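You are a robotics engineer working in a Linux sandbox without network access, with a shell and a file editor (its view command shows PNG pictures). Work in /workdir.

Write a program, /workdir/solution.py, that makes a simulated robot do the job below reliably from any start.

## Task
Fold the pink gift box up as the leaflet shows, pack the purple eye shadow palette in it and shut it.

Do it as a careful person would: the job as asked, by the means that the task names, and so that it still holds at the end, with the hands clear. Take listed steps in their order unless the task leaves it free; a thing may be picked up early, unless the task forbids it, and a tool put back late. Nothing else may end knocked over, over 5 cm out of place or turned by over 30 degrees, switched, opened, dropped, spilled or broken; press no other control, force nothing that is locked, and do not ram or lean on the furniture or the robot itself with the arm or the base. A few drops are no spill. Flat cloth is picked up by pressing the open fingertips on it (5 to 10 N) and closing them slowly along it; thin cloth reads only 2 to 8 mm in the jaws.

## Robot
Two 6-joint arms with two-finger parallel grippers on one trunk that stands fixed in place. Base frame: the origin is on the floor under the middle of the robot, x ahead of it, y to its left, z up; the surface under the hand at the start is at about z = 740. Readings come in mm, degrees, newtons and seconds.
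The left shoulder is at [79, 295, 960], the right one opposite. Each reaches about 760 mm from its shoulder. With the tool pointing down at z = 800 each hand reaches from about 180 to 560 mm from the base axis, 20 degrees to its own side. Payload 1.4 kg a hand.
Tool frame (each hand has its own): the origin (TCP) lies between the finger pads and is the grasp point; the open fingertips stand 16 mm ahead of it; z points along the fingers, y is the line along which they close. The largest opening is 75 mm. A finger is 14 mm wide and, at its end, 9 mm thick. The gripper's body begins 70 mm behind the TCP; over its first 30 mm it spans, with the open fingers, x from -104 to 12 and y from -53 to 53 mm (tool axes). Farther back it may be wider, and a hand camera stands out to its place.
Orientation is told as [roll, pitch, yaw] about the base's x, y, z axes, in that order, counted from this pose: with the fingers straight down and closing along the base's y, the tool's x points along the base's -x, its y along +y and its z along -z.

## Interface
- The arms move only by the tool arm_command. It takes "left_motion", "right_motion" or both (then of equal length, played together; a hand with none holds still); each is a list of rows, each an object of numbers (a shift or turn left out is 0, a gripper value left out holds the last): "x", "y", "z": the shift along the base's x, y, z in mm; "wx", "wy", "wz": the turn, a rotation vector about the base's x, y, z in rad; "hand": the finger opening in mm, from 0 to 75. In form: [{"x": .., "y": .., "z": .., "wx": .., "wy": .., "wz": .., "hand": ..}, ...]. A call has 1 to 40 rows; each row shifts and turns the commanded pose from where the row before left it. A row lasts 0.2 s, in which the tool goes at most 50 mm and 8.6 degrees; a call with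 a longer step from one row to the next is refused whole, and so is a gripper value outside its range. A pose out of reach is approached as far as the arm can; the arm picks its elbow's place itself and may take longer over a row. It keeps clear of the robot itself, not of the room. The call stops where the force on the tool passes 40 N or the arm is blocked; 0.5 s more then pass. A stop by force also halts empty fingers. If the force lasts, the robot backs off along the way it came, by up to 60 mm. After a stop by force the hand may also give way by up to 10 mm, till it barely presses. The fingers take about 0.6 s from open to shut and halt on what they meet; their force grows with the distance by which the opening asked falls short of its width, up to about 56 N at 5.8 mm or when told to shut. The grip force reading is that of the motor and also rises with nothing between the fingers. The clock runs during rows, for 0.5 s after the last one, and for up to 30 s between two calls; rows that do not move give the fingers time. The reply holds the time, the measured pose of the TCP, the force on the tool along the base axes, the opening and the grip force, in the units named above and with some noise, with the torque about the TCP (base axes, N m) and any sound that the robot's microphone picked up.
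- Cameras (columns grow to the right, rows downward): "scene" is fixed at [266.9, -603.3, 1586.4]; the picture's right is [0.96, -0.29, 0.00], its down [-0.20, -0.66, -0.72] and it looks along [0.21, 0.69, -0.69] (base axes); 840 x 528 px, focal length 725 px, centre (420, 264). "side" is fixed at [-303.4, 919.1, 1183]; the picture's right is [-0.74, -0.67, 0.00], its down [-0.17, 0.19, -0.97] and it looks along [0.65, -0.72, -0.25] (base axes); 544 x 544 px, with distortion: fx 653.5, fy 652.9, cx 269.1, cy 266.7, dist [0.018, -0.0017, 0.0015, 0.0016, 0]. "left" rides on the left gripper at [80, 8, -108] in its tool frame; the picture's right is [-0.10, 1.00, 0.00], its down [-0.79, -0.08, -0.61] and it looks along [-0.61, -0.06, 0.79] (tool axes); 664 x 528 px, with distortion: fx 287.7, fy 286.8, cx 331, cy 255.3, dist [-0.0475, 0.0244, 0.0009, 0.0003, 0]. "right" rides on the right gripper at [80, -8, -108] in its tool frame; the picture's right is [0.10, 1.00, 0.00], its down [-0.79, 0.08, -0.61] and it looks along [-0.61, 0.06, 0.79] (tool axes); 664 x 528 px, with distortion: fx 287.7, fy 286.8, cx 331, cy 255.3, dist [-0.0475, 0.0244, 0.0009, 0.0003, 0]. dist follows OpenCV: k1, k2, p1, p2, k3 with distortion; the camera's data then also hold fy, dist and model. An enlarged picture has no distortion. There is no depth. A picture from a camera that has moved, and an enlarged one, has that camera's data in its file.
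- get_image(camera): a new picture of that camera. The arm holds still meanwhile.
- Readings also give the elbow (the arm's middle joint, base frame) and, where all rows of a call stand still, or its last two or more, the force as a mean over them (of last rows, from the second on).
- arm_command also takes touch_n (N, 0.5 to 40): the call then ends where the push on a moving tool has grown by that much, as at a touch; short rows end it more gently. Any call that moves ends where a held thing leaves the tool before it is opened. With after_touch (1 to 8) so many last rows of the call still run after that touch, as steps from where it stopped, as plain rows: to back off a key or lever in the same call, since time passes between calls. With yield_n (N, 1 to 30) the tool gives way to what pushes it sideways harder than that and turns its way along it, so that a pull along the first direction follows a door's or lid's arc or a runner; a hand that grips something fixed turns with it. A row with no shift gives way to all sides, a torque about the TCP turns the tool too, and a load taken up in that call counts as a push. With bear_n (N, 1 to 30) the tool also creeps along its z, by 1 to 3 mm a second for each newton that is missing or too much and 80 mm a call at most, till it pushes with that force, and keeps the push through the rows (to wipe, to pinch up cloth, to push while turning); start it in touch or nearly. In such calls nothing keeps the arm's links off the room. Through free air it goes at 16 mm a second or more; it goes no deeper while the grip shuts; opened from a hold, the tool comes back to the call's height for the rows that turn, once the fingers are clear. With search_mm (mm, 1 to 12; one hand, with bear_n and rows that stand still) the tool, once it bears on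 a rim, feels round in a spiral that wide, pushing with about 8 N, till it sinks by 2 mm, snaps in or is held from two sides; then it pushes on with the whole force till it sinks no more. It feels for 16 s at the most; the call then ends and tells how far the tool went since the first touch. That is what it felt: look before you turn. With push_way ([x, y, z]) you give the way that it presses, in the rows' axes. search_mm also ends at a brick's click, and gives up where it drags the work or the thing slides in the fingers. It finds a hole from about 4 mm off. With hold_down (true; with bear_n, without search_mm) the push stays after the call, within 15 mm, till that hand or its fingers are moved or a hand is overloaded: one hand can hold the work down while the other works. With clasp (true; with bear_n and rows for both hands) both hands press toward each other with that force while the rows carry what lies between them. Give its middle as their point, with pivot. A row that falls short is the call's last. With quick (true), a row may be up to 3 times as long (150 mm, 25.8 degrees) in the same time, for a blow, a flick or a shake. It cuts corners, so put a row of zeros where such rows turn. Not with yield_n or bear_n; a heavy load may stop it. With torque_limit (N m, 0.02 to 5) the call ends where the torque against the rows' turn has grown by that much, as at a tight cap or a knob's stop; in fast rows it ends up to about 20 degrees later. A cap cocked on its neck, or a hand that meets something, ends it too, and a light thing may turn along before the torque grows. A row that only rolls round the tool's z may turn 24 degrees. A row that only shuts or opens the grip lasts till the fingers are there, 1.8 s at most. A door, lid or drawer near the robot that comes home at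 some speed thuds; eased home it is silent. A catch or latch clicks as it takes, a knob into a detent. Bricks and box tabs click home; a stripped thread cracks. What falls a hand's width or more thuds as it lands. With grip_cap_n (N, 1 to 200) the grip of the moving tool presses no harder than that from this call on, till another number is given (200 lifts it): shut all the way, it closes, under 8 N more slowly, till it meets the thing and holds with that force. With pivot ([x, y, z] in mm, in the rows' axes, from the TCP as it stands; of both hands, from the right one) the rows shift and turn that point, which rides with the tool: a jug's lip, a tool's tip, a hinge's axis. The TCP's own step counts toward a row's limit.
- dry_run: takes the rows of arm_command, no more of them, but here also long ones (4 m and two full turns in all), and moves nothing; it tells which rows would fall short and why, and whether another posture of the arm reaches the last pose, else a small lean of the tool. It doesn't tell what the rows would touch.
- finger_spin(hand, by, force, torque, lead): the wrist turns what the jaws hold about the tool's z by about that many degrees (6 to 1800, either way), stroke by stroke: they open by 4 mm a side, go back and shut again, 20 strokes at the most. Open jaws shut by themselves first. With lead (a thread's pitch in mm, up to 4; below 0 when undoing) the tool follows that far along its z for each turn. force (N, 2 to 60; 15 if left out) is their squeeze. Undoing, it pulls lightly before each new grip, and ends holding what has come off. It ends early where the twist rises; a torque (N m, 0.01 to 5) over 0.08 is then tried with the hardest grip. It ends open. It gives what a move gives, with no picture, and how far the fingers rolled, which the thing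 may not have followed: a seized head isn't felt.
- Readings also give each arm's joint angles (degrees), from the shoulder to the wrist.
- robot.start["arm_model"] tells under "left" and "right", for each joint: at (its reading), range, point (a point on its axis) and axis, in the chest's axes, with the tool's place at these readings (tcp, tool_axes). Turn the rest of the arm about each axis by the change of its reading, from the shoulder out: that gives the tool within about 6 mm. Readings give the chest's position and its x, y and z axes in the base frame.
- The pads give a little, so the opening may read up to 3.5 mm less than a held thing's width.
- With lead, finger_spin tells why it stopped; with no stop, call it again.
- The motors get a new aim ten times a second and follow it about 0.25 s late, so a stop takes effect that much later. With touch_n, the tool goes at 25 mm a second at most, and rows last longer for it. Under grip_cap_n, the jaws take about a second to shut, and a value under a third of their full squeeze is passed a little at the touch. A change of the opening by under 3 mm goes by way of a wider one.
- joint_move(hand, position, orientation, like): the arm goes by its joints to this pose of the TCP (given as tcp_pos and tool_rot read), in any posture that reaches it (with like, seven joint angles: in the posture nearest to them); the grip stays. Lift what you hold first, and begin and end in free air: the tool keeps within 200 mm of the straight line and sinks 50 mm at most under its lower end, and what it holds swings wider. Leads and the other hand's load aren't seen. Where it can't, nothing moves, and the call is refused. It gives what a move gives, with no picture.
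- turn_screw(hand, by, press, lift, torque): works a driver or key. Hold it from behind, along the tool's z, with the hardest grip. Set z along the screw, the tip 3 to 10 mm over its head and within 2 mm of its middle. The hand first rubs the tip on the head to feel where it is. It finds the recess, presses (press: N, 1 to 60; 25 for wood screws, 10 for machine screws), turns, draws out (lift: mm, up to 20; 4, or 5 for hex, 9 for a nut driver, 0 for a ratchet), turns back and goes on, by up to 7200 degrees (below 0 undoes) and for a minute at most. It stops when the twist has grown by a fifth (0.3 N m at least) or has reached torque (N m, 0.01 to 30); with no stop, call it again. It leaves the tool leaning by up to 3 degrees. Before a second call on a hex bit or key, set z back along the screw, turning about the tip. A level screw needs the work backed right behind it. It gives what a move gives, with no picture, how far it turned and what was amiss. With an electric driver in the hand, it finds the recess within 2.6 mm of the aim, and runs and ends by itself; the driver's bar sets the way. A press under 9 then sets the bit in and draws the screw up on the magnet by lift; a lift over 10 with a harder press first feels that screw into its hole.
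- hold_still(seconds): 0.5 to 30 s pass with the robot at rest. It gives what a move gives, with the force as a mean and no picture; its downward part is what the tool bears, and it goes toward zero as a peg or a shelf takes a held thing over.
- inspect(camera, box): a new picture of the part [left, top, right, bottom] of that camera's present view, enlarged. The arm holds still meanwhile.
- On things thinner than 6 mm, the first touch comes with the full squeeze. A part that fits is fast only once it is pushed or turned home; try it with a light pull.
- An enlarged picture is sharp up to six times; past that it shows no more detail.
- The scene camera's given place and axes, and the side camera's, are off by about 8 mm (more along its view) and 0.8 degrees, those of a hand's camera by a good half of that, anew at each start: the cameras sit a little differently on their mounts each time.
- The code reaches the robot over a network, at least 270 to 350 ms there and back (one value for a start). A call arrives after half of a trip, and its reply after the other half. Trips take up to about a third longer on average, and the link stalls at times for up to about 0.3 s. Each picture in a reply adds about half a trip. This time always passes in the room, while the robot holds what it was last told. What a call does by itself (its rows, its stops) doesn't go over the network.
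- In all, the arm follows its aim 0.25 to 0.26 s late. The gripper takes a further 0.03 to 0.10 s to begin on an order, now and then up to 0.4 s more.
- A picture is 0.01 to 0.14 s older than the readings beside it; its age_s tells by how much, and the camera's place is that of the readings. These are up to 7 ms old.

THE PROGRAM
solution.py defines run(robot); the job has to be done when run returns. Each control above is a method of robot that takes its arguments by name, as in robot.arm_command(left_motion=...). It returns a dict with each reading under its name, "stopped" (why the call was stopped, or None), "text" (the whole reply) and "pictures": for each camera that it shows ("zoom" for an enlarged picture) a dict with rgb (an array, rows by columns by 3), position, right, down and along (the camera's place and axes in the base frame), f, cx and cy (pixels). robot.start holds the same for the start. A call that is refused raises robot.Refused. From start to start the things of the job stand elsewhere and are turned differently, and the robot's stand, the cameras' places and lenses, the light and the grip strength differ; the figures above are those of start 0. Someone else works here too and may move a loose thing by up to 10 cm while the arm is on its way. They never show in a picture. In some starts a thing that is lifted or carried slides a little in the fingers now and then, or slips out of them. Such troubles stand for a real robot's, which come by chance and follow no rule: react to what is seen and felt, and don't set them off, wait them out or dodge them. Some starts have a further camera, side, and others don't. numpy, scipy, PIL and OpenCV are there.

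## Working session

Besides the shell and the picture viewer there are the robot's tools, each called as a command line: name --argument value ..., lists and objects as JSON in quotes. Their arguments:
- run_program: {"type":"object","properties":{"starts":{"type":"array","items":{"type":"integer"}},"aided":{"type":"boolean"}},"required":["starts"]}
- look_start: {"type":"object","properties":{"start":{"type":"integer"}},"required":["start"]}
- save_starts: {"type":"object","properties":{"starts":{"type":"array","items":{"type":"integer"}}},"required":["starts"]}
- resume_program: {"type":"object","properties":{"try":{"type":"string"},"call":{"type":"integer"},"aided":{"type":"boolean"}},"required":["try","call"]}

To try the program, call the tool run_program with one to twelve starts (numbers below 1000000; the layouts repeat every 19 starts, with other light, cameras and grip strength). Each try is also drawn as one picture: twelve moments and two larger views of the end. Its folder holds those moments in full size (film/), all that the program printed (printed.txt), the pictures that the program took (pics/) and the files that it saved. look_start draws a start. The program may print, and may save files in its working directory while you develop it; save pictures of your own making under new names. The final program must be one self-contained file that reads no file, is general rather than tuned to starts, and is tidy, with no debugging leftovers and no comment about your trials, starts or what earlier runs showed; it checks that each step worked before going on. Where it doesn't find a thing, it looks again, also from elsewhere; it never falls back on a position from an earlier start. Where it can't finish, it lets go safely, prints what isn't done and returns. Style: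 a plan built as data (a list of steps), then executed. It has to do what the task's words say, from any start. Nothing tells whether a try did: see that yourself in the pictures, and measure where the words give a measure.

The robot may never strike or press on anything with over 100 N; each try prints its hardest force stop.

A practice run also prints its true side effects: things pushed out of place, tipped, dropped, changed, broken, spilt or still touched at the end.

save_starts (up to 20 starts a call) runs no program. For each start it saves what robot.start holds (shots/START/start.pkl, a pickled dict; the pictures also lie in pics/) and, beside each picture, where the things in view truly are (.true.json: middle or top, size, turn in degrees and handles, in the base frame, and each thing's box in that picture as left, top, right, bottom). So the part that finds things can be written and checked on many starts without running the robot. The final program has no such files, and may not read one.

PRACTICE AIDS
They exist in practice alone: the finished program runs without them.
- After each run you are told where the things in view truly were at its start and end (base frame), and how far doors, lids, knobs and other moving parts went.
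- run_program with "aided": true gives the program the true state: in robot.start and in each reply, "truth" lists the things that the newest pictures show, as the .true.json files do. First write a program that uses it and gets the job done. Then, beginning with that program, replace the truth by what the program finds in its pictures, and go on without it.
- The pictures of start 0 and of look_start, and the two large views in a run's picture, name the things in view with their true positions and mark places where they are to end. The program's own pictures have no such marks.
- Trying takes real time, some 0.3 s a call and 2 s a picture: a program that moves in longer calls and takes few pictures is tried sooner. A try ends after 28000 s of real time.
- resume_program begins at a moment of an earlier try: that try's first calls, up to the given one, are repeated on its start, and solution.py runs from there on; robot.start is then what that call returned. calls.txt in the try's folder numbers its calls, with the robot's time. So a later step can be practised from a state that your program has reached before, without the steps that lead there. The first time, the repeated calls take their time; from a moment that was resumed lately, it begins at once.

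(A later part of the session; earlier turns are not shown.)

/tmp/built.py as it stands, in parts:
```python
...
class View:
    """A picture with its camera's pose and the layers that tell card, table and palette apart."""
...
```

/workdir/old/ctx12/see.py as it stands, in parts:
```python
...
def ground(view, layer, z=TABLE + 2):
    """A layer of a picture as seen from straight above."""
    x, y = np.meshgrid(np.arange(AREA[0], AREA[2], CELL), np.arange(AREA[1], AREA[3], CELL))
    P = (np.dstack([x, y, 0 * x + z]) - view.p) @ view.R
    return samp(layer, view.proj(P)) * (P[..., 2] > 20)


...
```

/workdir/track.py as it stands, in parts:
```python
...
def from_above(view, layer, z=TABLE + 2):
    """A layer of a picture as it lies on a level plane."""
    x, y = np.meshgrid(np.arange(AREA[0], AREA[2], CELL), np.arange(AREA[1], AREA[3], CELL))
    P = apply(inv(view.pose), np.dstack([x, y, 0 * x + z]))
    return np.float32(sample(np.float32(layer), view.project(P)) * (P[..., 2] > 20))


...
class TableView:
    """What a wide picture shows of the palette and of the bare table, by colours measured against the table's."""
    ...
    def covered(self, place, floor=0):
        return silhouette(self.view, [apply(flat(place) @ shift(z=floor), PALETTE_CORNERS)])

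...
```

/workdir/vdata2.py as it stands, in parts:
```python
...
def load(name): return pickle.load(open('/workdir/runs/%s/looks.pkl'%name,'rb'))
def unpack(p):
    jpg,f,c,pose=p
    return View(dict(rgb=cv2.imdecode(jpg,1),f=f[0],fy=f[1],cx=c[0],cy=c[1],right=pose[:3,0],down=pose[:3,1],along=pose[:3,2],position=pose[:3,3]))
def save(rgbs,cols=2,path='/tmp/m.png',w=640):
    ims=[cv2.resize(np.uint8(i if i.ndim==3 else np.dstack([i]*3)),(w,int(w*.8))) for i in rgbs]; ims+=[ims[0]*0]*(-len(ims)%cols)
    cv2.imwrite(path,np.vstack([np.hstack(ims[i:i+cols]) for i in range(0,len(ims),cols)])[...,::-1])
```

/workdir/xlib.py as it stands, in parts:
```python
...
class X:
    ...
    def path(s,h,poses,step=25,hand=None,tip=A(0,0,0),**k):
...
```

```bash
cd /workdir && cat skills.py
```

```text
from hands import *

Flap = namedtuple("Flap", "crease outward width")
FLAPS = {"sideR": Flap((76.5, 0), 0, 43), "sideL": Flap((-76.5, 0), 180, 43),
         "wingR": Flap((72, 163), 0, 35), "wingL": Flap((-72, 163), 180, 35),
         "flap": Flap((0, 202.5), 90, 34.2), "inner": Flap((0, -103), -90, 44),
         "front": Flap((0, -56.6), -90, 43.1), "back": Flap((0, 56.6), 90, 42.8)}
FRONT, STRIP, BACK, LID = 43.1, 6.6, 42.8, 103.1
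FINGER = 8
FACE = CARD / 2


def ray(angle):
    """The direction of a panel that is turned up by this angle, in its crease's frame."""
    return vec(cosd(angle), 0, sind(angle))


class Folder(Hands):
    """The ways of bending the card. Each works in the frame of a crease: x outward, y along it, z up."""

    def hinge(self, name):
        return self.eyes.base() @ shift(*FLAPS[name].crease, FACE) @ rz(FLAPS[name].outward)

    def fold(self, name, to):
        """Bends a side, a wing or the flap further, in the way that its present angle allows."""
        self.eyes.moved.add(name)
        rest = max(0, self.eyes.angles[name])
        if rest < 33:
            self.prise(name, rest)
        else:
            self.crease(name, rest, to)

    def prise(self, name, rest, span=76, most_tilt=48, start=38, end=90, speed=35, hand="left"):
        """One fingertip stands on the card while the other takes the flap's edge and rolls it up."""
        arm, H, width = self.arms[hand], self.hinge(name), FLAPS[name].width
        edge, lift = width * cosd(rest), max(width * sind(rest) - 1, 0)
        anchor, level, error, wide = edge - span, -2.3, 0, span - 1
        G = self.best_roll(hand, [H @ shift(anchor + 30, 0, z) @ ry(-t) for z, t in ((FACE, 0), (20, min(42, most_tilt)))])

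        def stand(tilt, opening, z=FACE, x=None):
            return H @ shift(anchor if x is None else x, 0, z) @ ry(-tilt - error) @ shift(FINGER + opening / 2) @ G

        def press(T, force, at, hold_back=0, **options):
            return Way(T, H[:3, :3] @ vec(-hold_back, 0, -force), at=apply(H, (anchor + at, 0, FACE)), **options)

        def hook(angle, x):
            corner = width * ray(angle) - FACE * ray(angle + 90) - (x, 0, FACE)
            tilt = min(most_tilt, heading(corner[::2]) - np.degrees(np.arcsin(lift / np.linalg.norm(corner))))
            return tilt, corner @ ray(tilt) - FINGER

        most_tilt = next((t for t in range(most_tilt, 20, -3) if arm.margin(stand(t, 45, x=anchor + 5), 18 * PRESS) > 2), 20)
        self.travel(hand, stand(level, wide, 12 + lift), wide)
        self.must(**{hand: [Way(stand(level, wide, 1), speed=30), press(stand(level, wide, 1), 12, 32)]})
        error = np.clip(np.degrees(np.arcsin(H[:3, 0] @ arm.pose()[:3, 2])) - level, -3, 3)
        apart, near = stand(level, wide), stand(level, span - FINGER)
        self.go(hand, press(apart, 16, 12), press(apart, 16, 12, opening=0), press(near, 16, 9, time=1.2), cap=7)
        least = max(0, round(hook(end, edge - FINGER - arm.width)[1] - 8)) if name == "flap" and rest > 5 else 0
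        for _ in range(2):
            if self.go(hand, press(near, 23, 6, 3), press(near, 23, 6, 3, opening=least, time=0.4), cap=15 if rest < 5 else 12):
                break
        self.show("shut", hand, H, name)
        if arm.width < span - 24:
            raise Trouble("the fingers missed the edge")
        anchor = edge - FINGER - arm.width
        stroke = [hook(angle, anchor) for angle in (np.linspace(3, start, 4) if rest < 5 else np.linspace(rest + 3, end, 6))]
        self.go(hand, *[press(stand(t, w), min(22, 11 / sind(max(t, 5))), 2, 3, speed=speed) for t, w in stroke])
        self.show("roll", hand, H, name)
        T = arm.pose()
        self.go(hand, Way(arm.goal, arm.push, opening=75), Way(T, speed=100), cap=200)
        self.fly(hand, Way(shift(z=25) @ T, speed=100), Way(stand(0, 75, 55, -25), speed=100))

    def crease(self, name, rest, to, hand="left"):
        """One fingertip stands on the card while the other draws the half-raised flap over toward it."""
        H, width = self.hinge(name), FLAPS[name].width
        anchor = max(-50, width * cosd(rest) - 76)
        G = self.best_roll(hand, [H @ shift(anchor + 30, 0, FACE) @ ry(-tilt) for tilt in (0, 20)])

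        def draw(angle, clear=0, time=0):
            tilt = np.interp(angle - min(rest, 65), (0, 35), (3, 20))
            foot = -FACE * ray(angle + 90) - (anchor, 0, FACE)
            contact = min(width, -(foot @ ray(tilt + 90)) / (ray(angle) @ ray(tilt + 90)))
            opening = min(75, max((foot + r * ray(angle)) @ ray(tilt) for r in (contact, width)) - FINGER + clear)
            at = apply(H, (anchor + 2 + np.interp(angle, (90, 160), (0, 0.25)) * (opening + 6), 0, FACE))
            T = H @ shift(anchor, 0, FACE) @ ry(-tilt) @ shift(FINGER + opening / 2) @ G
            push = H[:3, :3] @ vec(-1, 0, -np.interp(angle, (50, 75), (20, 15)))
            return Way(T, push, opening=round(opening), at=at, time=time)

        start, back = draw(rest, 14), 0.58 * to
        self.travel(hand, shift(z=width + 8) @ start.T, start.opening)
        self.must(200, **{hand: [Way(start.T, speed=50), start]})
        self.must(**{hand: [start, draw(rest, time=1)] + [draw(angle, time=0.8) for angle in np.linspace(rest, to, 7)[1:]]})
        self.show("over", hand, H, name)
        self.body.wait(8)
        self.go(hand, *[draw(angle, time=0.4) for angle in np.linspace(to, back, 4)[1:]], draw(back, 12, 0.4))
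        self.go(hand, Way(draw(back, 12).T, speed=100))
        self.fly(hand, Way(draw(back, 12).T @ shift(z=-48), speed=100))

    def turn_ear(self, name, to):
        """Pinches an ear and turns it in with the wrist, while the other hand holds the blank down."""
        self.eyes.moved.add(name)
        at_back, side = name.startswith("b"), 1 if name.endswith("R") else -1
        hand, holder, end = ("left", "right", 1) if at_back else ("right", "left", -1)
        B, rest, back = self.eyes.base(), self.eyes.angles[name] + 2, 0.58 * to + 3
        H = B @ shift(side * 76.5, end * 53.2, FACE) @ ry(side * 3)
        leaning = shift(*B[:3, 0] * side * 32 * sind(87 - self.eyes.angles["side" + name[-1]]))

        def grip(angle, roll, z=19):
            return H @ rz(end * (90 + side * angle)) @ shift(52 if roll and at_back else 42, 0, z) @ rz(roll) @ DOWN

        roll = max((0, 180), key=lambda r: min(self.arms[hand].margin(grip(angle, r)) for angle in np.linspace(rest, to, 9)))
        K = self.hover(holder, (25, 150), 20) if holder == "left" else self.hover(holder, (0, -120), -20)
        self.travel(hand, leaning @ grip(rest, roll, 58), 36)
        self.body.settle(hand, 2)
        self.pinch(hand, leaning @ grip(rest, roll), 36)
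        self.show("pinch", hand, B, name, "side" + name[-1])
        turn = [Way(grip(angle, roll), speed=100) for angle in np.linspace(rest + 18, to, 9)]
        self.must(**{holder: [Way(K, speed=40), Way(K, 12 * PRESS)],
                     hand: [Way(leaning @ grip(rest, roll), time=1.2), Way(grip(rest, roll))] + turn})
        self.show("bent", hand, B, name, "side" + name[-1])
        self.body.wait(7)
        self.go(hand, *[Way(grip(angle, roll), speed=100) for angle in np.linspace(to - 10, back, 5)])
        self.body.free(**{holder: [Way(K, speed=100), Way(shift(z=10) @ K)],
                          hand: [Way(grip(back, roll), opening=26, time=0.6), Way(grip(back, roll, 58), speed=100)]})

    def lift_inner(self):
        """Lifts the inner wall's edge off the table, far enough for a finger to get under it."""
        self.eyes.moved.add("inner")
        self.prise("inner", max(0, self.eyes.curl()), span=73, most_tilt=27, start=48, end=52, speed=30)

    def shovel(self, to=72, hand="right", holder="left"):
        """One fingertip goes under the lifted inner wall and raises the whole front."""
        self.eyes.moved |= {"front", "inner"}
        H, curl, hold, rest = self.hinge("front"), self.eyes.curl(), vec(0, 0, -20), 0.575 * (to - 13)
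        R, G = H[:3, :3], self.best_roll(hand, [H @ shift(x, 0, z) @ ry(50) for x, z in ((100, 10), (0, 70))])

        def tip(x, z, push=(0, 0, 0), time=0):
            return Way(H @ shift(x, 0, z) @ ry(50) @ shift(-27) @ G, push, time=time)

        def arc(wall, strain):
            inner = wall + curl + 0.6 * strain
            x, _, z = FRONT * ray(wall) + STRIP * ray(wall + 0.3 * strain) + 18 * ray(inner) - FACE * ray(inner + 90)
            force = 11.6 * strain / np.interp(inner, (35, 50, 130), (85, 67, 63))
            return tip(x, max(z, 5), R @ ray(wall + 90 + 0.4 * (inner - wall)) * force, 0.6)

        K = self.hover(holder, (0, 2), 25)
        self.travel(hand, tip(106, 14).T, 54)
        self.body.settle(hand, 1.5)
        self.must(**{holder: [Way(K, speed=40), Way(K, hold)], hand: [tip(103, 4.6, (0, 0, -2))]})
        lifting = [tip(76, 4.6, R @ vec(-1, 0, -1), 0.8)] + [arc(a, min(a, 0.425 * a + 7.5)) for a in np.linspace(8, to, 9)]
        self.must(**{hand: lifting, holder: self.resisting(K, lifting)})
        self.show("up", hand, H, "inner", "fearL", "fearR")
        self.body.wait(5)
        self.must(**{hand: [arc(a, a - rest) for a in np.linspace(to, rest, 4)[1:]], holder: [Way(K, hold, time=1.8)]})
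        self.body.free(**{hand: [Way(shift(*R @ vec(45, 0, 8)) @ self.arms[hand].goal, speed=100)],
                          holder: [Way(K, speed=100), Way(shift(z=10) @ K)]})

    @staticmethod
    def resisting(K, ways):
        """Way points of the hand that holds the base down against these of the other."""
        return [Way(K, vec(0, 0, -20) - way.push[:3] * (0.4, 0.4, 0), time=way.time) for way in ways]

    def front_angles(self, front, curl):
        """The front wall's angle and curl; seen end-on they are vague, so near the usual ones these weigh more."""
        seen, usual = vec(self.eyes.angles["front"], self.eyes.curl()), vec(front, curl)
        return usual + 0.25 * (seen - usual) if (np.abs(seen - usual) < (7, 16)).all() else seen

    def nip(self, hand="right"):
        """Pinches the inner wall together with the narrow top strip, and bends the strip's own crease."""
        self.eyes.moved |= {"front", "inner"}
        arm, H, (front, curl) = self.arms[hand], self.hinge("front"), self.front_angles(47.5, 18)
        start, back = front + curl, min(front + 58, 102)
        G = self.best_roll(hand, [H @ shift(35, 0, z) @ ry(90 - a) for a, z in ((start, 30), (100, 15))]) @ shift(8)

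        def grip(wall, inner, off=0):
            return H @ shift(*FRONT * ray(wall)) @ ry(90 - inner) @ shift(z=off + 1) @ G

        def turn(wall, inner, force, speed=60):
            return Way(grip(wall, inner), H[:3, :3] @ vec(0.1, 0, -1) * force, moment=-H[:3, 1] * 20 * force, speed=speed)

        to = next((a for a in range(118, 90, -2) if arm.margin(grip(12, a), turn(12, a, 20).push) > 2), 90)
        self.travel(hand, grip(front, start, 56), 32)
        self.go(hand, Way(grip(front, start, 16)))
        self.body.settle(hand)
        self.pinch(hand, grip(front, start), 32)
        self.show("pinch", hand, H, "inner")
        bend = zip((25, 15, 10, 10), np.linspace(start + 15, to, 4), (16, 20, 20, 16))
        self.must(**{hand: [turn(front - 8, start + 6, 12)] + [turn(*point, 70) for point in bend]})
        self.show("bent %d" % to, hand, H, "inner")
        self.body.wait(5)
        self.go(hand, Way(grip(front - 4, back), PRESS, speed=70), Way(grip(front - 4, back), opening=40, time=0.6))
        self.fly(hand, Way(grip(front, back, 56), speed=100))

    def roll(self, wall=85, hand="right", holder="left"):
        """One fingertip backs the front wall, the other curls the inner wall over, and they close on both."""
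        self.eyes.moved |= {"front", "inner"}
        H, start = self.hinge("front"), min(100, self.front_angles(38, 64)[1])
        R, top = H[:3, :3], curled(start)["top"]
        G = self.best_roll(hand, [H @ shift(x, 0, z) @ ry(tilt) for x, z, tilt in ((50, 40, 50), (0, 15, 0))])

        def tips(upper, tilt, opening, on_upper=np.zeros(3), on_lower=np.zeros(3), time=0.5):
            push = np.r_[R @ (on_upper + on_lower), R @ np.cross(ray(180 - tilt) * opening / 2, on_upper - on_lower)]
            return Way(H @ shift(*upper) @ ry(tilt) @ shift(opening / 2) @ G, push, opening=round(opening), time=time)

        def backing(angle):
            return 29 * ray(angle) - FACE * ray(angle + 90)

        def raising(angle, moment):
            share = np.interp(angle, (74, 85), (0, 0.8))
            forces = ray(angle + start + 90) * (1 - share) * moment / 55, vec(-1, 0, -0.2) * share * moment / 29
            return tips(backing(angle) + 40 * ray(128), 52, 40, *forces, time=0.7)

        def curling(curl):
            strip = np.interp(curl - start, (0, 45), (top, 88))
            upper = FRONT * ray(wall) + STRIP * ray(wall + strip) + 26 * ray(wall + curl) - FACE * ray(wall + curl + 90)
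            apart = upper - backing(wall)
            tilt = max(4, heading((-apart[0], apart[2])))
            opening = apart @ ray(wall + 90) / cosd(tilt - 90 + wall)
            on_upper = ray(wall + curl + 90) * min(1, (curl - start) / 50) * 230 / 26
            support = max(0, 190 + np.cross(upper, on_upper)[1]) / ((upper - opening * ray(180 - tilt)) @ ray(wall))
            on_lower = support * (ray(wall + 90) - ray(wall) * np.interp(curl, (95, 120), (0.2, 0.55)))
            return tips(upper, tilt, opening, on_upper, on_lower)

        def down(force):
            return Way(H @ shift(-12, 0, 8) @ G, force * PRESS[:3], moment=-H[:3, 1] * 20 * force, opening=30, time=0.8)

        self.travel(hand, tips(vec(72, 0, 25) + 40 * ray(128), 52, 40).T, 40)
        self.body.settle(hand, 1.5)
        K = self.hover(holder, (0, 2), 25)
        self.must(200, **{holder: [Way(K, speed=40), Way(K, 20 * PRESS)]})
        up = [Way(tips(vec(44, 0, 24) + 40 * ray(128), 52, 40).T, time=0.8), raising(64, 70), raising(74, 135), raising(wall, 190)]
        for ways in (up, [curling(curl) for curl in np.linspace(start + 8, 112, 5)]):
            self.must(**{hand: ways, holder: self.resisting(K, ways)})
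            self.show("curl", hand, H, "inner", "fearL", "fearR", "sideL", "sideR")
        self.go(holder, Way(K, speed=100))
        self.fly(holder, Way(K @ shift(z=-50)), Way(shift(*R @ vec(-50, 0, 0)) @ K @ shift(z=-50), speed=150))
        self.go(hand, curling(123.5), curling(135), down(5))
        self.show("curl", hand, H, "inner", "fearL", "fearR", "sideL", "sideR")
        for force in (11, 17):
            if (inv(H) @ self.arms[hand].pose())[2, 3] > 20:
                self.go(hand, down(force))
                self.show("harder", hand, H, "inner", "fearL", "fearR", "sideL", "sideR")
        self.clinch(hand, H, G)

    def clinch(self, hand, H, G):
        """Squeezes the front wall and the inner wall together and eases off, so that the tabs drop into their slots."""
        arm = self.arms[hand]
        for opening in (20, 13, 9, 5.5, 9, 5.5, 9, 13):
            self.go(hand, Way(H @ shift(FACE - max(opening, 9.6) / 2, 0, 6) @ G, opening=opening, time=0.8))
            self.show("clinch", hand, H, "inner")
        self.go(hand, Way(arm.goal, opening=24, time=1))
        self.fly(hand, Way(shift(z=70) @ arm.goal))

    def squeeze_front(self, hand="right"):
        """The front stands and its inner wall hangs over the ears: closes the fingers on both."""
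        self.eyes.moved |= {"front", "inner"}
        H = self.hinge("front")
        G = self.best_roll(hand, [H @ shift(-20, 0, z) for z in (6, 80)])
        self.travel(hand, H @ shift(-11, 0, 65) @ G, 36)
        self.body.settle(hand)
        down = [Way(H @ shift(-12, 0, z) @ G, (0, 0, -force), moment=-H[:3, 1] * 100, opening=opening, time=0.8)
                for z, opening, force in ((22, 32, 7), (8, 30, 5))]
        self.must(200, **{hand: [Way(H @ shift(-11, 0, 30) @ G, opening=36)] + down})
        self.clinch(hand, H, G)

    def press_front(self, hand="right"):
        """Presses on top of the rolled front wall, which clicks its tabs home."""
        self.eyes.moved |= {"front", "inner"}
        H = self.hinge("front")
        T = H @ shift(-5, 0, 45) @ self.best_roll(hand, [H @ shift(z=45)])
        self.travel(hand, shift(z=15) @ T, 0)
        self.body.settle(hand)
        self.go(hand, Way(T, speed=40), Way(T, 23 * PRESS, time=2.4))
        self.show("press", hand, H, "inner")
        self.go(hand, Way(T, speed=100))
        self.fly(hand, Way(shift(z=35) @ T))

    def raise_lid(self, hand="left", holder="right"):
        """Pinches the standing flap and swings the lid, with the back wall, up by it."""
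        self.eyes.moved |= {"back", "flap"}
        H, flap = self.hinge("back"), self.eyes.angles["flap"]

        def on_flap(back, flap, off=14):
            return H @ ry(-back) @ shift(BACK + LID) @ ry(90 - flap) @ shift(z=off)

        def swing(back, moment):
            T = on_flap(back, flap - min(10, back / 6)) @ G
            return Way(T, H[:3, :3] @ ray(back + 90) * moment / (BACK + LID), speed=80)

        G = self.best_roll(hand, [on_flap(0, flap), on_flap(55, flap - 10)])
        to = next((a for a in range(55, 34, -3) if self.arms[hand].margin(swing(a, 200).T, swing(a, 200).push) > 3), 34)
        start, rest = max(0, self.eyes.angles["back"]), 0.52 * to
        self.travel(hand, on_flap(start, flap, 55) @ G, 40)
        self.pinch(hand, on_flap(start, flap) @ G, 40)
        K = self.hover(holder, (0, 0), -26)
        self.must(**{holder: [Way(K, speed=40), Way(K, 14 * PRESS)]})
        self.must(**{hand: [swing(a, 200) for a in np.linspace(start + 8, to, 6)]})
        self.show("up %d" % to, hand, H, "back", "lid", "flap")
        self.body.wait(3)
        self.must(**{hand: [swing(a, 0) for a in np.linspace(to, rest, 4)[1:]] + [Way(on_flap(rest, flap) @ G, opening=40, time=0.6)]})
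        self.body.free(**{hand: [Way(on_flap(rest, flap, 50) @ G, speed=100)],
                          holder: [Way(K, speed=100), Way(K @ shift(z=-50), speed=100)]})

    def lid_pusher(self, hand, opening):
        """Makes way points of fingertips on the outside of the lid: the upper one leads, then both lie flat on it."""
        H = self.hinge("back")
        G = self.best_roll(hand, [H @ shift(x, 0, z) @ ry(tilt) for x, z, tilt in ((150, 40, 45), (20, 110, 45), (-40, 45, 0))])

        def push(back, lid, spot, force=0, drag=0, clear=0, at=None, **options):
            slope = back + lid
            hinge = BACK * ray(back) - (FACE + clear) * ray(slope + 90)
            T = H @ shift(*hinge + spot * ray(slope)) @ ry(min(180 - slope, 45)) @ shift(FINGER + opening / 2) @ G
            force = H[:3, :3] @ (ray(slope + 90) - drag * ray(slope)) * force
            return Way(T, force, at=apply(H, hinge + (at or spot) * ray(slope)), opening=opening, **options)

        return push

    def stand_back(self, hand="left", holder="right"):
        """Pushes the lid from behind till the back wall stands upright, while the other hand holds the base."""
        self.eyes.moved |= {"back", "flap"}
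        push, start, lid = self.lid_pusher(hand, 0), self.eyes.angles["back"], self.eyes.angles["lid"]

        def spot(back):
            return np.interp(back, (45, 85), (92, 70))

        behind = push(start, lid, spot(start), clear=15).T
        self.travel(hand, behind @ shift(z=-25), 0)
        K = self.hover(holder, (0, 0), -26)
        self.must(**{holder: [Way(K, speed=40), Way(K, 14 * PRESS)], hand: [Way(behind)]})
        up = [push(a, lid, spot(a), min(220, 6 * (a - start)) / (43 + spot(a)), 0.3, time=0.6) for a in np.linspace(start, 90, 7)]
        self.must(**{hand: up + [push(90, lid + 8, spot(90), 2.5, 0.3, time=0.6)]})
        self.show("upright", hand, self.hinge("back"), "back", "lid", "flap")
        self.body.wait(8)
        away = push(50, lid, spot(50), clear=15)
        self.must(**{hand: [push(a, lid, spot(a), (a - 50) / 25, time=0.6) for a in (80, 65, 50)] + [away]})
        self.body.free(**{hand: [Way(away.T @ shift(z=-25), speed=100)],
                          holder: [Way(K, speed=100), Way(K @ shift(z=-50), speed=100)]})

    def shut_lid(self, hand="left"):
        """Lays open fingertips flat on the lid and presses it level, once its flap is inside the box."""
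        self.eyes.moved |= {"back", "lid"}
        push, back, lid = self.lid_pusher(hand, 50), self.eyes.angles["back"], self.eyes.angles["lid"]

        def iron(slope, force, moment, forward, time=0.8):
            return push(90, 90 - slope, 67, force, (sind(slope) - forward / force) / cosd(slope), at=moment / force, time=time)

        if back + lid < 155:
            self.tuck(hand, push, iron)
        else:
            self.travel(hand, push(90, min(90, back + lid - 90), 67, clear=15).T, 50)
        self.go(hand, iron(3, 12, 550, 1), iron(0, 15, 760, 0))
        self.body.wait(2)
        self.show("held", hand, self.hinge("back"), "back", "lid", "flap")
        self.go(hand, push(90, 90, 67, speed=100))
        self.fly(hand, push(90, 90, 67, clear=45))

    def tuck(self, hand, push, iron, up=27, bent=110):
        """One hand lowers the lid; the other first keeps the box from sliding and then tucks the flap in."""
        H, other, (back, lid, flap) = self.hinge("back"), OTHER[hand], map(self.eyes.angles.get, ("back", "lid", "flap"))
        R, G = H[:3, :3], self.best_roll(other, [H @ shift(-121, 0, 5) @ ry(-45), H @ shift(-110, 0, 70) @ ry(-24)])
        stop, behind = H @ shift(-121, 0, 4.2) @ ry(-45) @ G, push(back, lid, 67, clear=15).T

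        def on_flap(slope, flap, force, clear=0, spot=26, **options):
            way = 180 - slope + flap
            point = BACK * ray(90) + LID * ray(180 - slope) + spot * ray(way) - (FACE + clear) * ray(way + 90)
            return Way(H @ shift(*point) @ ry(-24) @ shift(-FINGER) @ G, R @ ray(-12) * force, **options)

        self.travel(other, shift(*R @ vec(-6, 0, 10)) @ stop, 0)
        self.body.settle(other)
        self.travel(hand, behind @ shift(z=-35), 50)
        self.must(**{other: [Way(stop, speed=40), Way(stop, 14 * PRESS)], hand: [Way(behind)]})
        ways = [push(a, lid, 67, min(200, 4.5 * (a - back)) / 110, 0.45, time=0.7) for a in np.linspace(back, 90, 4)[1:]]
        for slope, *load in ((76, 3.8, 255, 3.3), (60, 3.6, 240, 2.3), (45, 4, 225, 1.8), (35, 6, 220, 2)):
            ways += [iron(slope, *load, 0.9)] * int(slope < 85 - lid)
        self.must(200, **{hand: ways + [iron(up, 10, 220, 2.2, 0.9)]})
        self.show("lower", "lid", H)
        self.go(other, Way(stop, speed=100))
        self.fly(other, Way(shift(*R @ vec(-20, 0, 30)) @ stop, speed=100), on_flap(up, flap, 0, 12, speed=120))
        self.body.settle(other)
        force = 4.2 * (bent - min(flap, 70)) / 26
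        stroke = list(zip(np.linspace(flap, bent, 4), np.linspace(0, force, 4)))
        self.must(**{other: [on_flap(up, a, f, time=0.7) for a, f in stroke], hand: [iron(up, 10, 170, 2.2 + f / 2, 0.7) for _, f in stroke]})
        self.show("tuck", "lid", H)
        for _ in range(3):
            lag = R[:, 0] @ gap(self.arms[other].pose(), self.arms[other].goal)[:3]
            if lag < 1.5:
                break
            force += min(2.5, lag / 2)
            self.must(**{other: [on_flap(up, bent, force, time=0.6)], hand: [iron(up, 10, 170, 2.2 + force / 2, 0.6)]})
            self.show("more", "lid", H)
        for extra in (0.5, 2.5, 4.5):
            self.must(**{other: [on_flap(slope, bent, force + extra, spot=spot, time=0.8) for slope, spot in ((22, 26), (17, 21))],
                         hand: [iron(slope, 10, 240, 2.2 + force / 2) for slope in (21, 14.5)]})
            self.show("sink", "lid", H)
            if heading(-(R.T @ self.arms[hand].pose()[:3, 2])[::-2]) < 17:
                break
        else:
            raise Trouble("the flap did not go in")
        self.must(**{other: [on_flap(17, bent - 8, 0, spot=18, time=0.8), on_flap(17, bent - 8, 0, 15, 1, time=0.6)],
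                     hand: [iron(12, 10, 330, 2), iron(9, 10, 380, 1.5, 0.6)]})
        self.show("in", "lid", H)
        self.go(other, Way(shift(*R @ vec(-45, 0, 10)) @ self.arms[other].goal, speed=100))

    def repose(self, goal):
        """Pinches a standing side and slides the box toward a place, as far as one wrist can."""
        turn, (start, end) = wrap(goal[2] - self.eyes.box[2]), (apply(flat(p), MIDDLE) for p in (self.eyes.box, goal))
        moves, options = [shift(*start + u * (end - start)) @ rz(u * turn) @ shift(*-start) for u in np.linspace(0, 1, 21)], []
        for name, (hand, arm), roll in product(("sideL", "sideR"), self.arms.items(), (90, -90)):
            rest, path = self.eyes.angles[name], []
            G = self.hinge(name) @ ry(90 - min(90, rest + 4)) @ shift(z=24) @ rz(roll) @ DOWN
            if rest < 50 or arm.margin(G @ shift(z=-40)) < 4:
                continue
            for T in (shift(z=3) @ move @ G for move in moves):
                if min(arm.margin(T), arm.margin(T @ shift(z=-40))) < 4 or path and abs(arm.solve(T)[5] - arm.solve(path[-1])[5]) > 60:
                    break
                path.append(T)
            options += [(n + min(map(arm.margin, path[:n])) / 100, hand, G, path[:n]) for n in range(len(path), 2, -5)]
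        for _, hand, G, path in sorted(options, key=first, reverse=True):
            if self.can_pass(hand, G @ shift(z=-35), G, *path[::3], path[-1], path[-1] @ shift(z=-40)):
                break
        else:
            raise Trouble("no hand can move the box")
        self.travel(hand, G @ shift(z=-35), 40)
        self.pinch(hand, G, 40)
        B, T = moves[len(path) - 1] @ self.eyes.base(), shift(z=-3) @ path[-1]
        self.must(**{hand: [Way(P, speed=100) for P in path]})
        self.eyes.box = vec(*B[:2, 3], heading(B[:2, 0]))
        self.body.settle(hand, 2)
        self.go(hand, Way(T, time=0.4), Way(T, opening=40, time=0.6))
        self.fly(hand, Way(T @ shift(z=-40), speed=100))

    def palette_grips(self, place, goal, most_lean=30, spare=3):
        """The right hand's poses for taking the palette at one place and leaving it at another, the most upright first."""
        arm = self.arms["right"]
        for lean, roll, turn in product((0, 10, -10, 20, -18, 30), (0, 180), (0, 180)):
            G = rz(roll) @ shift(z=4 + abs(lean) / 8) @ ry(-lean) @ DOWN
            ends = flat(place) @ G, flat(goal) @ rz(turn) @ G
            if abs(lean) <= most_lean and min(arm.margin(shift(z=z) @ T) for T in ends for z in (0, 60)) > spare:
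                yield ends

    def reach_palette(self, goal, hand="right"):
        """The open hand comes to stand over the palette, and makes sure that it still lies there."""
        for _ in range(3):
            place = self.eyes.palette
            for take, leave in self.palette_grips(place, goal):
                if all(self.can_pass(hand, shift(z=45) @ T, T) for T in (take, leave)):
                    break
            else:
                raise Trouble("the palette is out of reach")
            self.travel(hand, shift(z=50) @ take, 75)
            seen = TableView(self.eyes.view(hand)).find_palette()
            self.show("palette", None if seen is None else (seen - place).round(1))
            if seen is None:
                break
            if np.linalg.norm((seen - place)[:2]) < 7 and abs(wrap(2 * (seen - place)[2])) < 16:
                return take, leave
            self.eyes.palette = seen
        raise Trouble("the palette is not where it was")

    def carry(self, goal, floor=0, hand="right"):
        """Picks the palette up across its width and lays it down elsewhere."""
        arm, (take, leave) = self.arms[hand], self.reach_palette(goal)
        self.go(hand, Way(shift(z=30) @ take))
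        self.body.settle(hand)
        self.must(25, **{hand: [Way(take), Way(take, opening=0, time=1)]})
        self.show("grip", hand, flat(self.eyes.palette))
        for T in (shift(z=floor) @ leave, take):
            if not 48 < arm.width < 58:
                raise Trouble("the fingers do not hold the palette")
            with suppress(Trouble, self.body.robot.Refused):
                self.travel(hand, shift(z=55) @ T, height=TABLE + 62)
                break
        self.body.settle(hand)
        self.go(hand, Way(T, speed=40))
        self.show("down", hand, T)
        self.go(hand, Way(T, opening=66, time=0.8), cap=200)
        self.fly(hand, Way(shift(z=60) @ T, speed=80))
```

```bash
cd /workdir && cat dev.py stub.py build.py vdata2.py; cat /tmp/p6.py; ls runs
```

```text
from job import *
import pickle,time
np.set_printoptions(suppress=True,precision=1,linewidth=170)
SHORT={'pink gift box':'box','purple eye shadow palette':'pal','left side':'sideL','right side':'sideR','left front ear':'fearL','right front ear':'fearR','left back ear':'bearL','right back ear':'bearR','front wall':'front','wall top':'top','inner wall':'inner','back wall':'back','lid':'lid','lid flap':'flap','left lid wing':'wingL','right lid wing':'wingR','folded lilac t-shirt':'shirt'}
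class Spy:
    """wraps the robot and keeps the newest truth"""
    def __init__(s,robot): s._r=robot; s.start=robot.start; s.Refused=robot.Refused; s.T={}; s.clock=0; s.calls=0; s.states={}; s.log={}; s.job=None; s.looks=[]; s.pics=[]; s.note(robot.start)
    def note(s,r):
        s.clock=r.get('clock',s.clock)
        for t in r.get('truth',[])[::-1]:
            n=SHORT.get(t['name']) or SHORT.get(t['name'].replace('pink gift box ',''))
            if n: s.T[n]=dict(t,at=s.clock)
    def __getattr__(s,n):
        def f(**k):
            r=getattr(s._r,n)(**k); s.note(r); s.calls+=1; s.log[s.calls]=(n,{a:b for a,b in r.items() if a not in('pictures','truth')},{m:t['now'] for m,t in s.T.items() if 'now' in t and t['at']==s.clock})
            extra=[l[:130] for l in r['text'].split('\n') if l and not l.startswith(('left_','right_','chest','clock')) and 'joints allow' not in l and 'stops so far' not in l and 'held thing' not in l] if n=='arm_command' else 0
            if extra: say('   NOTE',s.calls,extra)
            return r
        return f
    def snap(s):
        j=s.job; s.states[s.calls]=pickle.dumps(({h:j.arms[h].__dict__ for h in HANDS},{k:v for k,v in j.eyes.__dict__.items() if k not in('body','robot','arms','views')},s.T,{k:v for k,v in j.__dict__.items() if k not in('body','eyes','arms')},j.body.clicks))
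    def box(s,n='box'): b=s.T[n]; return vec(*b['centre'][:2],b['yaw'])
    def ang(s,*ns): return ' '.join('%s=%s%s'%(n,s.T[n]['now'] if n in s.T else None,'' if n in s.T and s.T[n]['at']==s.clock else '?') for n in ns)
LINES=[]
def say(*a): LINES.append(' '.join(map(str,a))); (ECHO and print(*a))
ECHO=False
def unflat(T): return vec(T[0,3],T[1,3],heading(T[:2,0]))
def pack(v): return (cv2.imencode('.jpg',v.rgb,[1,94,cv2.IMWRITE_JPEG_SAMPLING_FACTOR,cv2.IMWRITE_JPEG_SAMPLING_FACTOR_444])[1],v.f,v.c,v.pose)
class Watch(Eyes):
    """the real eyes, with a record of what they saw"""
    W=np.eye(4)
    def calibrate(s):
        r=super().calibrate()
        if 'box' in s.robot.T: s.W=flat(s.box)@inv(flat(s.robot.box()))
        return r
    def true(s,n='box'): return unflat(s.W@flat(s.robot.box(n))) if n in s.robot.T else np.full(3,np.nan)
    def record(s,kind,views,**k):
        r=s.robot; r.looks.append(dict(kind=kind,call=r.calls,views=[pack(v) for v in views],box=s.true(),palette=s.true('pal'),angles={n:r.T[n]['now'] for n in HINGES if n in r.T},before=(s.box,dict(s.angles)),moved=set(s.moved),**k))
    def view(s,camera):
        v=super().view(camera)
        if not s.__dict__.get('surveying'): s.record(camera,[v])
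        return v
    def show(s,tag,views,fit):
        s.record('fit',views,fit=fit); r=s.robot; q,place,angles=fit; t={n:r.T[n]['now'] for n in HINGES if n in r.T}
        d=place-s.true(); d[2]=wrap(d[2])
        bad=['%s %.0f/%.0f'%(n,angles[n],t.get(n,np.nan)) for n in HINGES if n in s.moved or abs(angles[n]-t.get(n,angles[n]))>6]
        say('   FIT',r.calls,'t=%d'%r.clock,'q %.2f'%q,place.round(),'err',d.round(1),', '.join(bad))
class Dev(Job):
    def measure_arms(s):
        s.eyes.surveying=True
        try: super().measure_arms()
        finally: s.eyes.surveying=False
    def look(s,palette=False):
        super().look(palette); e=s.eyes
        if not s.measured: say('   BLANK',e.box.round(),'err',(e.box-e.true()).round())
        if palette: say('   PAL',e.palette.round(),'true',e.true('pal').round())
    def show(s,tag,hand=None,H=None,*names):
        r=s.body.robot
        if tag=='LOOK': return r.snap()
        if isinstance(hand,str) and hand=='lid':
            return say('  ',r.calls,tag,*['%s %s F%s'%(h[0],(inv(H)@s.arms[h].pose())[:3,3].round(),(H[:3,:3].T@s.arms[h].force()).round()) for h in HANDS],r.ang('back','lid','flap','wingL','wingR'))
        if not(isinstance(hand,str) and hand in HANDS): return say(r.calls,tag,hand,*([H,*names] if H is not None else []))
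        a=s.arms[hand]; T=inv(H)@a.pose()
        say('  ',r.calls,tag,T[:3,3].round(),'tilt %.0f'%np.degrees(np.arcsin(T[0,2])),'F',(H[:3,:3].T@a.force()).round(),'w %.1f g %.0f'%(a.width,s.body.reply[hand+'_grasp_force']),r.ang(*names+(('top','front') if 'inner' in names else ())).replace('fear','f').replace('side','s'))
def session(f,eyes_class=None):
    def run(robot):
        robot=Spy(robot); body=Body(robot); eyes=(eyes_class or Watch)(body); robot.job=job=Dev(body,eyes)
        if robot.start['clock']>0:
            name,call=open('/workdir/resume.txt').read().split(); robot.calls=int(call)
            robot.states={k:v for k,v in pickle.load(open('/workdir/runs/%s/states.pkl'%name,'rb')).items() if k<=robot.calls}
            a,e,T,j,body.clicks=pickle.loads(robot.states[robot.calls]); eyes.__dict__.update(e); job.__dict__.update(j); robot.T={**T,**robot.T}
            robot.start=dict(robot.start,pictures=pickle.load(open('/workdir/runs/%s/lens.pkl'%name,'rb')))
            for h in HANDS:
                arm=body.arms[h]; q=arm.q.copy(); arm.__dict__.update(a[h])
                if np.abs(q-arm.q).max()>.5: say('replay differs',h,q-arm.q); arm.read(robot.start); arm.resync()
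        pickle.dump({h:{k:v for k,v in p.items() if k!='rgb'} for h,p in robot.start['pictures'].items()},open('lens.pkl','wb'))
        try: f(job)
        except Trouble as e: print('TROUBLE',e)
        except Exception:
            import traceback; print(traceback.format_exc()[-900:])
        finally:
            for n,x in(('states',robot.states),('log',robot.log),('looks',robot.looks)): pickle.dump(x,open(n+'.pkl','wb'))
            open('say.txt','w').write('\n'.join(LINES)+'\n')
    return run
import sys; sys.path.insert(0,'/workdir')
from dev import *
@session
def run(job):
    execute(job,PLAN)
"""Joins the modules into one file: python build.py [target]"""
import re,sys,ast
HEAD='''"""Folds the pink gift box, packs the purple eye shadow palette in it and shuts it.

The work is the list of steps in PLAN, at the end of this file. Each step is tried till the
hands' cameras show that it is done. Lengths are in mm, angles in degrees, forces in newtons;
a pose is a 4 x 4 matrix, a place is (x, y, heading) on the table.
"""
'''
TITLES={'core':None,'vis':'The box and how it looks in a picture','track':'Finding the box and the palette in pictures','see':'Looking','hands':'Moving the hands','skills':'Folding and packing','job':'The plan'}
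out=HEAD
for name,title in TITLES.items():
    lines=[l for l in open('/workdir/%s.py'%name).read().split('\n') if not re.match(r'from \w+ import \*|\s*(self|job)\.show\(|\s*def show\(',l)]
    text='\n'.join(lines).strip('\n')
    out+=(text if title is None else '\n\n\n# ---- %s ----\n\n'%title+text)
out=re.sub(r'\n{4,}','\n\n\n',out)+'\n'
ast.parse(out); assert '.show(' not in out
open(sys.argv[1] if len(sys.argv)>1 else '/workdir/solution.py','w').write(out)
print(len(out.split('\n')),'lines')
"""looks recorded by dev.Watch (run 047 on)"""
from dev import *
def load(name): return pickle.load(open('/workdir/runs/%s/looks.pkl'%name,'rb'))
def unpack(p):
    jpg,f,c,pose=p
    return View(dict(rgb=cv2.imdecode(jpg,1),f=f[0],fy=f[1],cx=c[0],cy=c[1],right=pose[:3,0],down=pose[:3,1],along=pose[:3,2],position=pose[:3,3]))
def save(rgbs,cols=2,path='/tmp/m.png',w=640):
    ims=[cv2.resize(np.uint8(i if i.ndim==3 else np.dstack([i]*3)),(w,int(w*.8))) for i in rgbs]; ims+=[ims[0]*0]*(-len(ims)%cols)
    cv2.imwrite(path,np.vstack([np.hstack(ims[i:i+cols]) for i in range(0,len(ims),cols)])[...,::-1])
import sys; sys.path.insert(0,'/workdir')
from vdata2 import *
import glob
for d in sorted(glob.glob('/workdir/runs/%s_start*'%sys.argv[1])):
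    n=d.split('/')[-1]; out=[]
    for l in load(n):
        if l['kind']=='right' and not np.isnan(l['palette'][0]):
            v=unpack(l['views'][0]); t=TableView(v); p=t.find_palette(); m=t.covered(l['palette'])>0
            inbox=np.linalg.norm((l['palette']-l['box'])[:2])<30
            out.append('%d:%s'%(l['call'],'in %.2f'%t.palette_share(l['box']) if inbox else 'None' if p is None else '%s %.2f'%(np.r_[(p-l['palette'])[:2],wrap(2*(p-l['palette'])[2])/2].round(),t.purple[m].mean())))
    print(n,' '.join(out))
002_start0
003_start1
004_start9
005_start7
006_start7
007_start14
007_start5
008_start7
009_start7
010_start7
011_start7
012_start7
013_start7
014_start7
015_start7
016_start7
017_start7
018_start7
019_start7
020_start7
021_start7
022_start7
023_start7
024_start7
025_start7
026_start7
027_start7
028_start7
029_start7
030_start7
031_start7
032_start7
033_start7
034_start7
035_start7
036_start7
037_start7
038_start7
039_start7
040_start7
041_start7
042_start7
043_start1
043_start10
043_start14
043_start5
044_start0
044_start3
044_start5
044_start6
044_start7
044_start8
045_start5
046_start19
046_start20
046_start22
046_start24
046_start25
046_start26
046_start27
046_start34
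047_start38
047_start39
047_start40
047_start42
047_start44
047_start47
047_start50
047_start54
048_start44
049_start44
```

```bash
cd /workdir && export OMP_NUM_THREADS=1 && python /tmp/p6.py 047; cat > /tmp/p7.py <<'E'
import sys; sys.path.insert(0,'/workdir')
from vdata2 import *
ims=[]
for n,c in (('047_start40',90),('047_start44',80),('047_start39',None)):
    for l in load(n):
        if l['kind']=='right' and (l['call']==c or (c is None and l['call']>70)):
            v=unpack(l['views'][0]); t=TableView(v); m=t.covered(l['palette'])>0
            print(n,l['call'],l['palette'],'pal mag %.2f warm %.2f light %.2f peak %.0f'%tuple(np.median(x[m]) for x in (v.magenta,v.warmth,v.light,v.peak)), t.sees_table)
            ring=cv2.dilate(np.uint8(m),np.ones((61,61)))>m
            print('   ring mag %.2f warm %.2f light %.2f peak %.0f'%tuple(np.median(x[ring]) for x in (v.magenta,v.warmth,v.light,v.peak)),'ground',t.ground[ring].mean(),'purple',t.purple[m].mean())
            ims+=[v.rgb,t.purple*255,t.ground*255]
            break
save(ims,3,w=520)
E
python /tmp/p7.py
```

```text
047_start38 89:[5. 6. 2.] 0.62 93:[ 2.  5. -0.] 0.67 107:[4. 4. 1.] 0.65 511:[5. 4. 1.] 0.65 515:[8. 9. 1.] 0.62 531:in 0.42
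047_start39 86:[2. 2. 6.] 0.64 90:[-2.  1.  2.] 0.83 96:[2. 2. 5.] 0.65 100:[ 2.  1. -1.] 0.81 106:[1. 2. 5.] 0.64 110:[2. 2. 1.] 0.80 116:[1. 3. 2.] 0.65 120:[ 1.  1. -0.] 0.82 126:[-1.  4.  0.] 0.64 130:[-3. -0.  0.] 0.81 136:[1. 2. 4.] 0.64 140:[ 2. -1.  0.] 0.80 146:[0. 1. 6.] 0.65
047_start40 86:[2. 5. 0.] 0.68 90:None 106:[4. 2. 1.] 0.68 533:[4. 3. 3.] 0.67 537:[ 6. -0.  1.] 0.74 553:in 0.45
047_start42 5:[-5.  0.  1.] 0.65 90:[1. 4. 1.] 0.65 466:[ 2.  4. -1.] 0.65 470:[-2.  2. -0.] 0.65 482:[ 3.  5. -3.] 0.65 486:[ 1. -2. -1.] 0.68 490:[-1.  0. -0.] 0.70 506:in 0.41
047_start44 76:[ 2.  4. -0.] 0.54 80:[ 1.  0. -0.] 0.48 96:[5. 8. 0.] 0.63 517:[ 6.  5. -1.] 0.61 521:[ 3. -0. -1.] 0.71 537:in 0.39
047_start47 5:[-14.  -1.   4.] 0.53 79:[ 4.  4. -2.] 0.62 83:[4. 3. 0.] 0.69 99:[ 2.  3. -1.] 0.64 439:[4. 6. 0.] 0.63 443:[ 3.  5. -0.] 0.71 459:in 0.39
047_start50 86:[ 3.  2. -2.] 0.63 477:[ 3.  4. -2.] 0.64 481:[ 2. -1.  1.] 0.77 490:[4. 6. 1.] 0.62 494:[ 2. -0.  0.] 0.75 508:in 0.43
047_start54 78:[5. 7. 4.] 0.61 82:[5. 5. 1.] 0.72 96:[3. 3. 2.] 0.67 456:[6. 6. 1.] 0.66 460:[5. 6. 1.] 0.72 475:in 0.40
047_start40 90 [ 371.1 -146.9  -77.8] pal mag 0.49 warm 0.02 light 3.52 peak 33 True
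   ring mag -0.08 warm 0.20 light 4.38 peak 81 ground 0.49770459081836327 purple 0.5879647
047_start44 80 [231.7 -71.1 172.3] pal mag 0.33 warm -0.01 light 4.26 peak 72 True
   ring mag -0.07 warm 0.18 light 4.65 peak 110 ground 0.9685515873015873 purple 0.4789805
047_start39 86 [ 616.7  -95.7 -170.1] pal mag 0.40 warm 0.13 light 4.30 peak 77 True
   ring mag -0.09 warm 0.22 light 5.12 peak 178 ground 0.9401396160558464 purple 0.6399207
```

View /tmp/m.png

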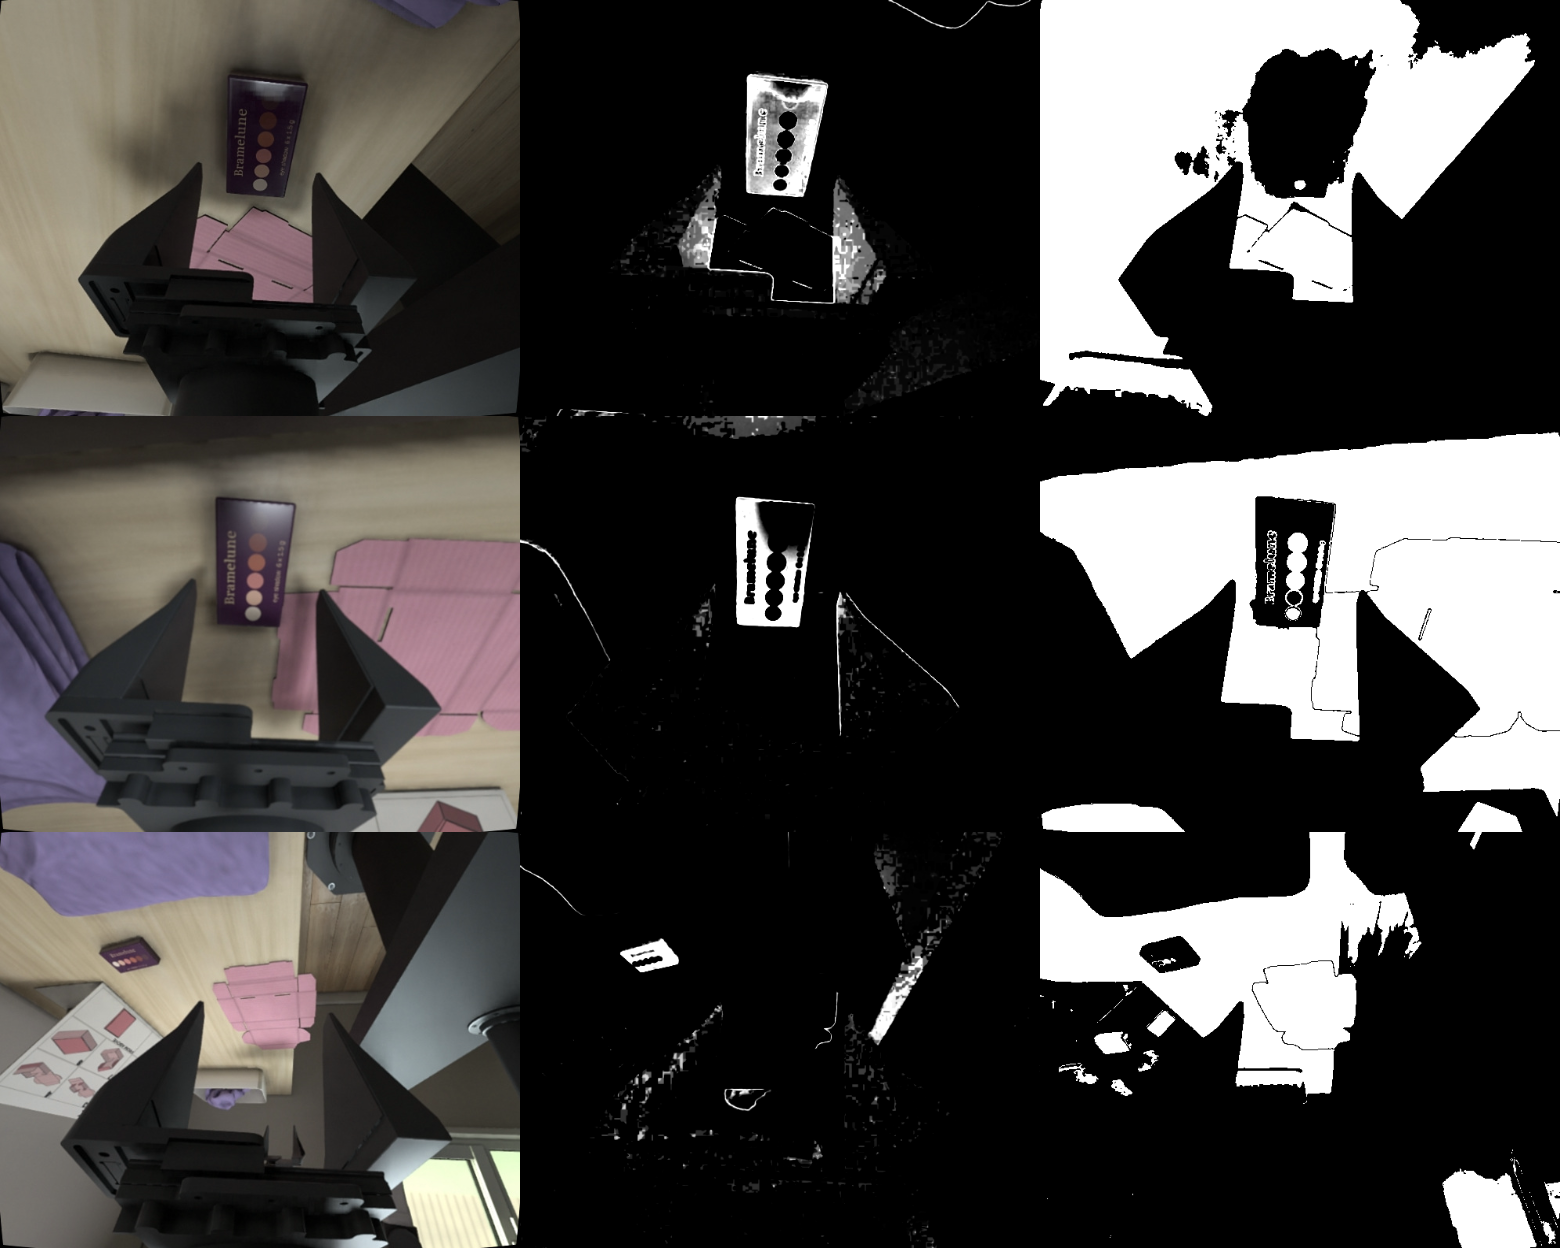

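```bash
cd /workdir && export OMP_NUM_THREADS=1 && cat > /tmp/edge.py <<'E'
import sys; sys.path.insert(0,'/workdir')
from vdata2 import *
ims=[]
for n in (1,8,10,17,11,13,14,18):
    s=pickle.load(open('/workdir/shots/%d/start.pkl'%n,'rb'))
    v=View(s['pictures']['scene'])
    im=np.dstack([from_above(v,v.rgb[...,k],TABLE) for k in range(3)]).astype(np.uint8)
    im=cv2.resize(im,None,fx=2,fy=2)
    for x in range(100,500,100): cv2.line(im,(x//2,0),(x//2,499),(255,0,0),1)
    cv2.circle(im,(175,(145+400)//2),4,(0,0,255),-1)
    cv2.putText(im,str(n),(5,25),0,.9,(255,255,0),2)
    ims.append(im[:,:400])
cv2.imwrite('/tmp/m.png',np.vstack([np.hstack(ims[:4]),np.hstack(ims[4:])])[...,::-1])
E
python /tmp/edge.py
```

```text
(no output)
```

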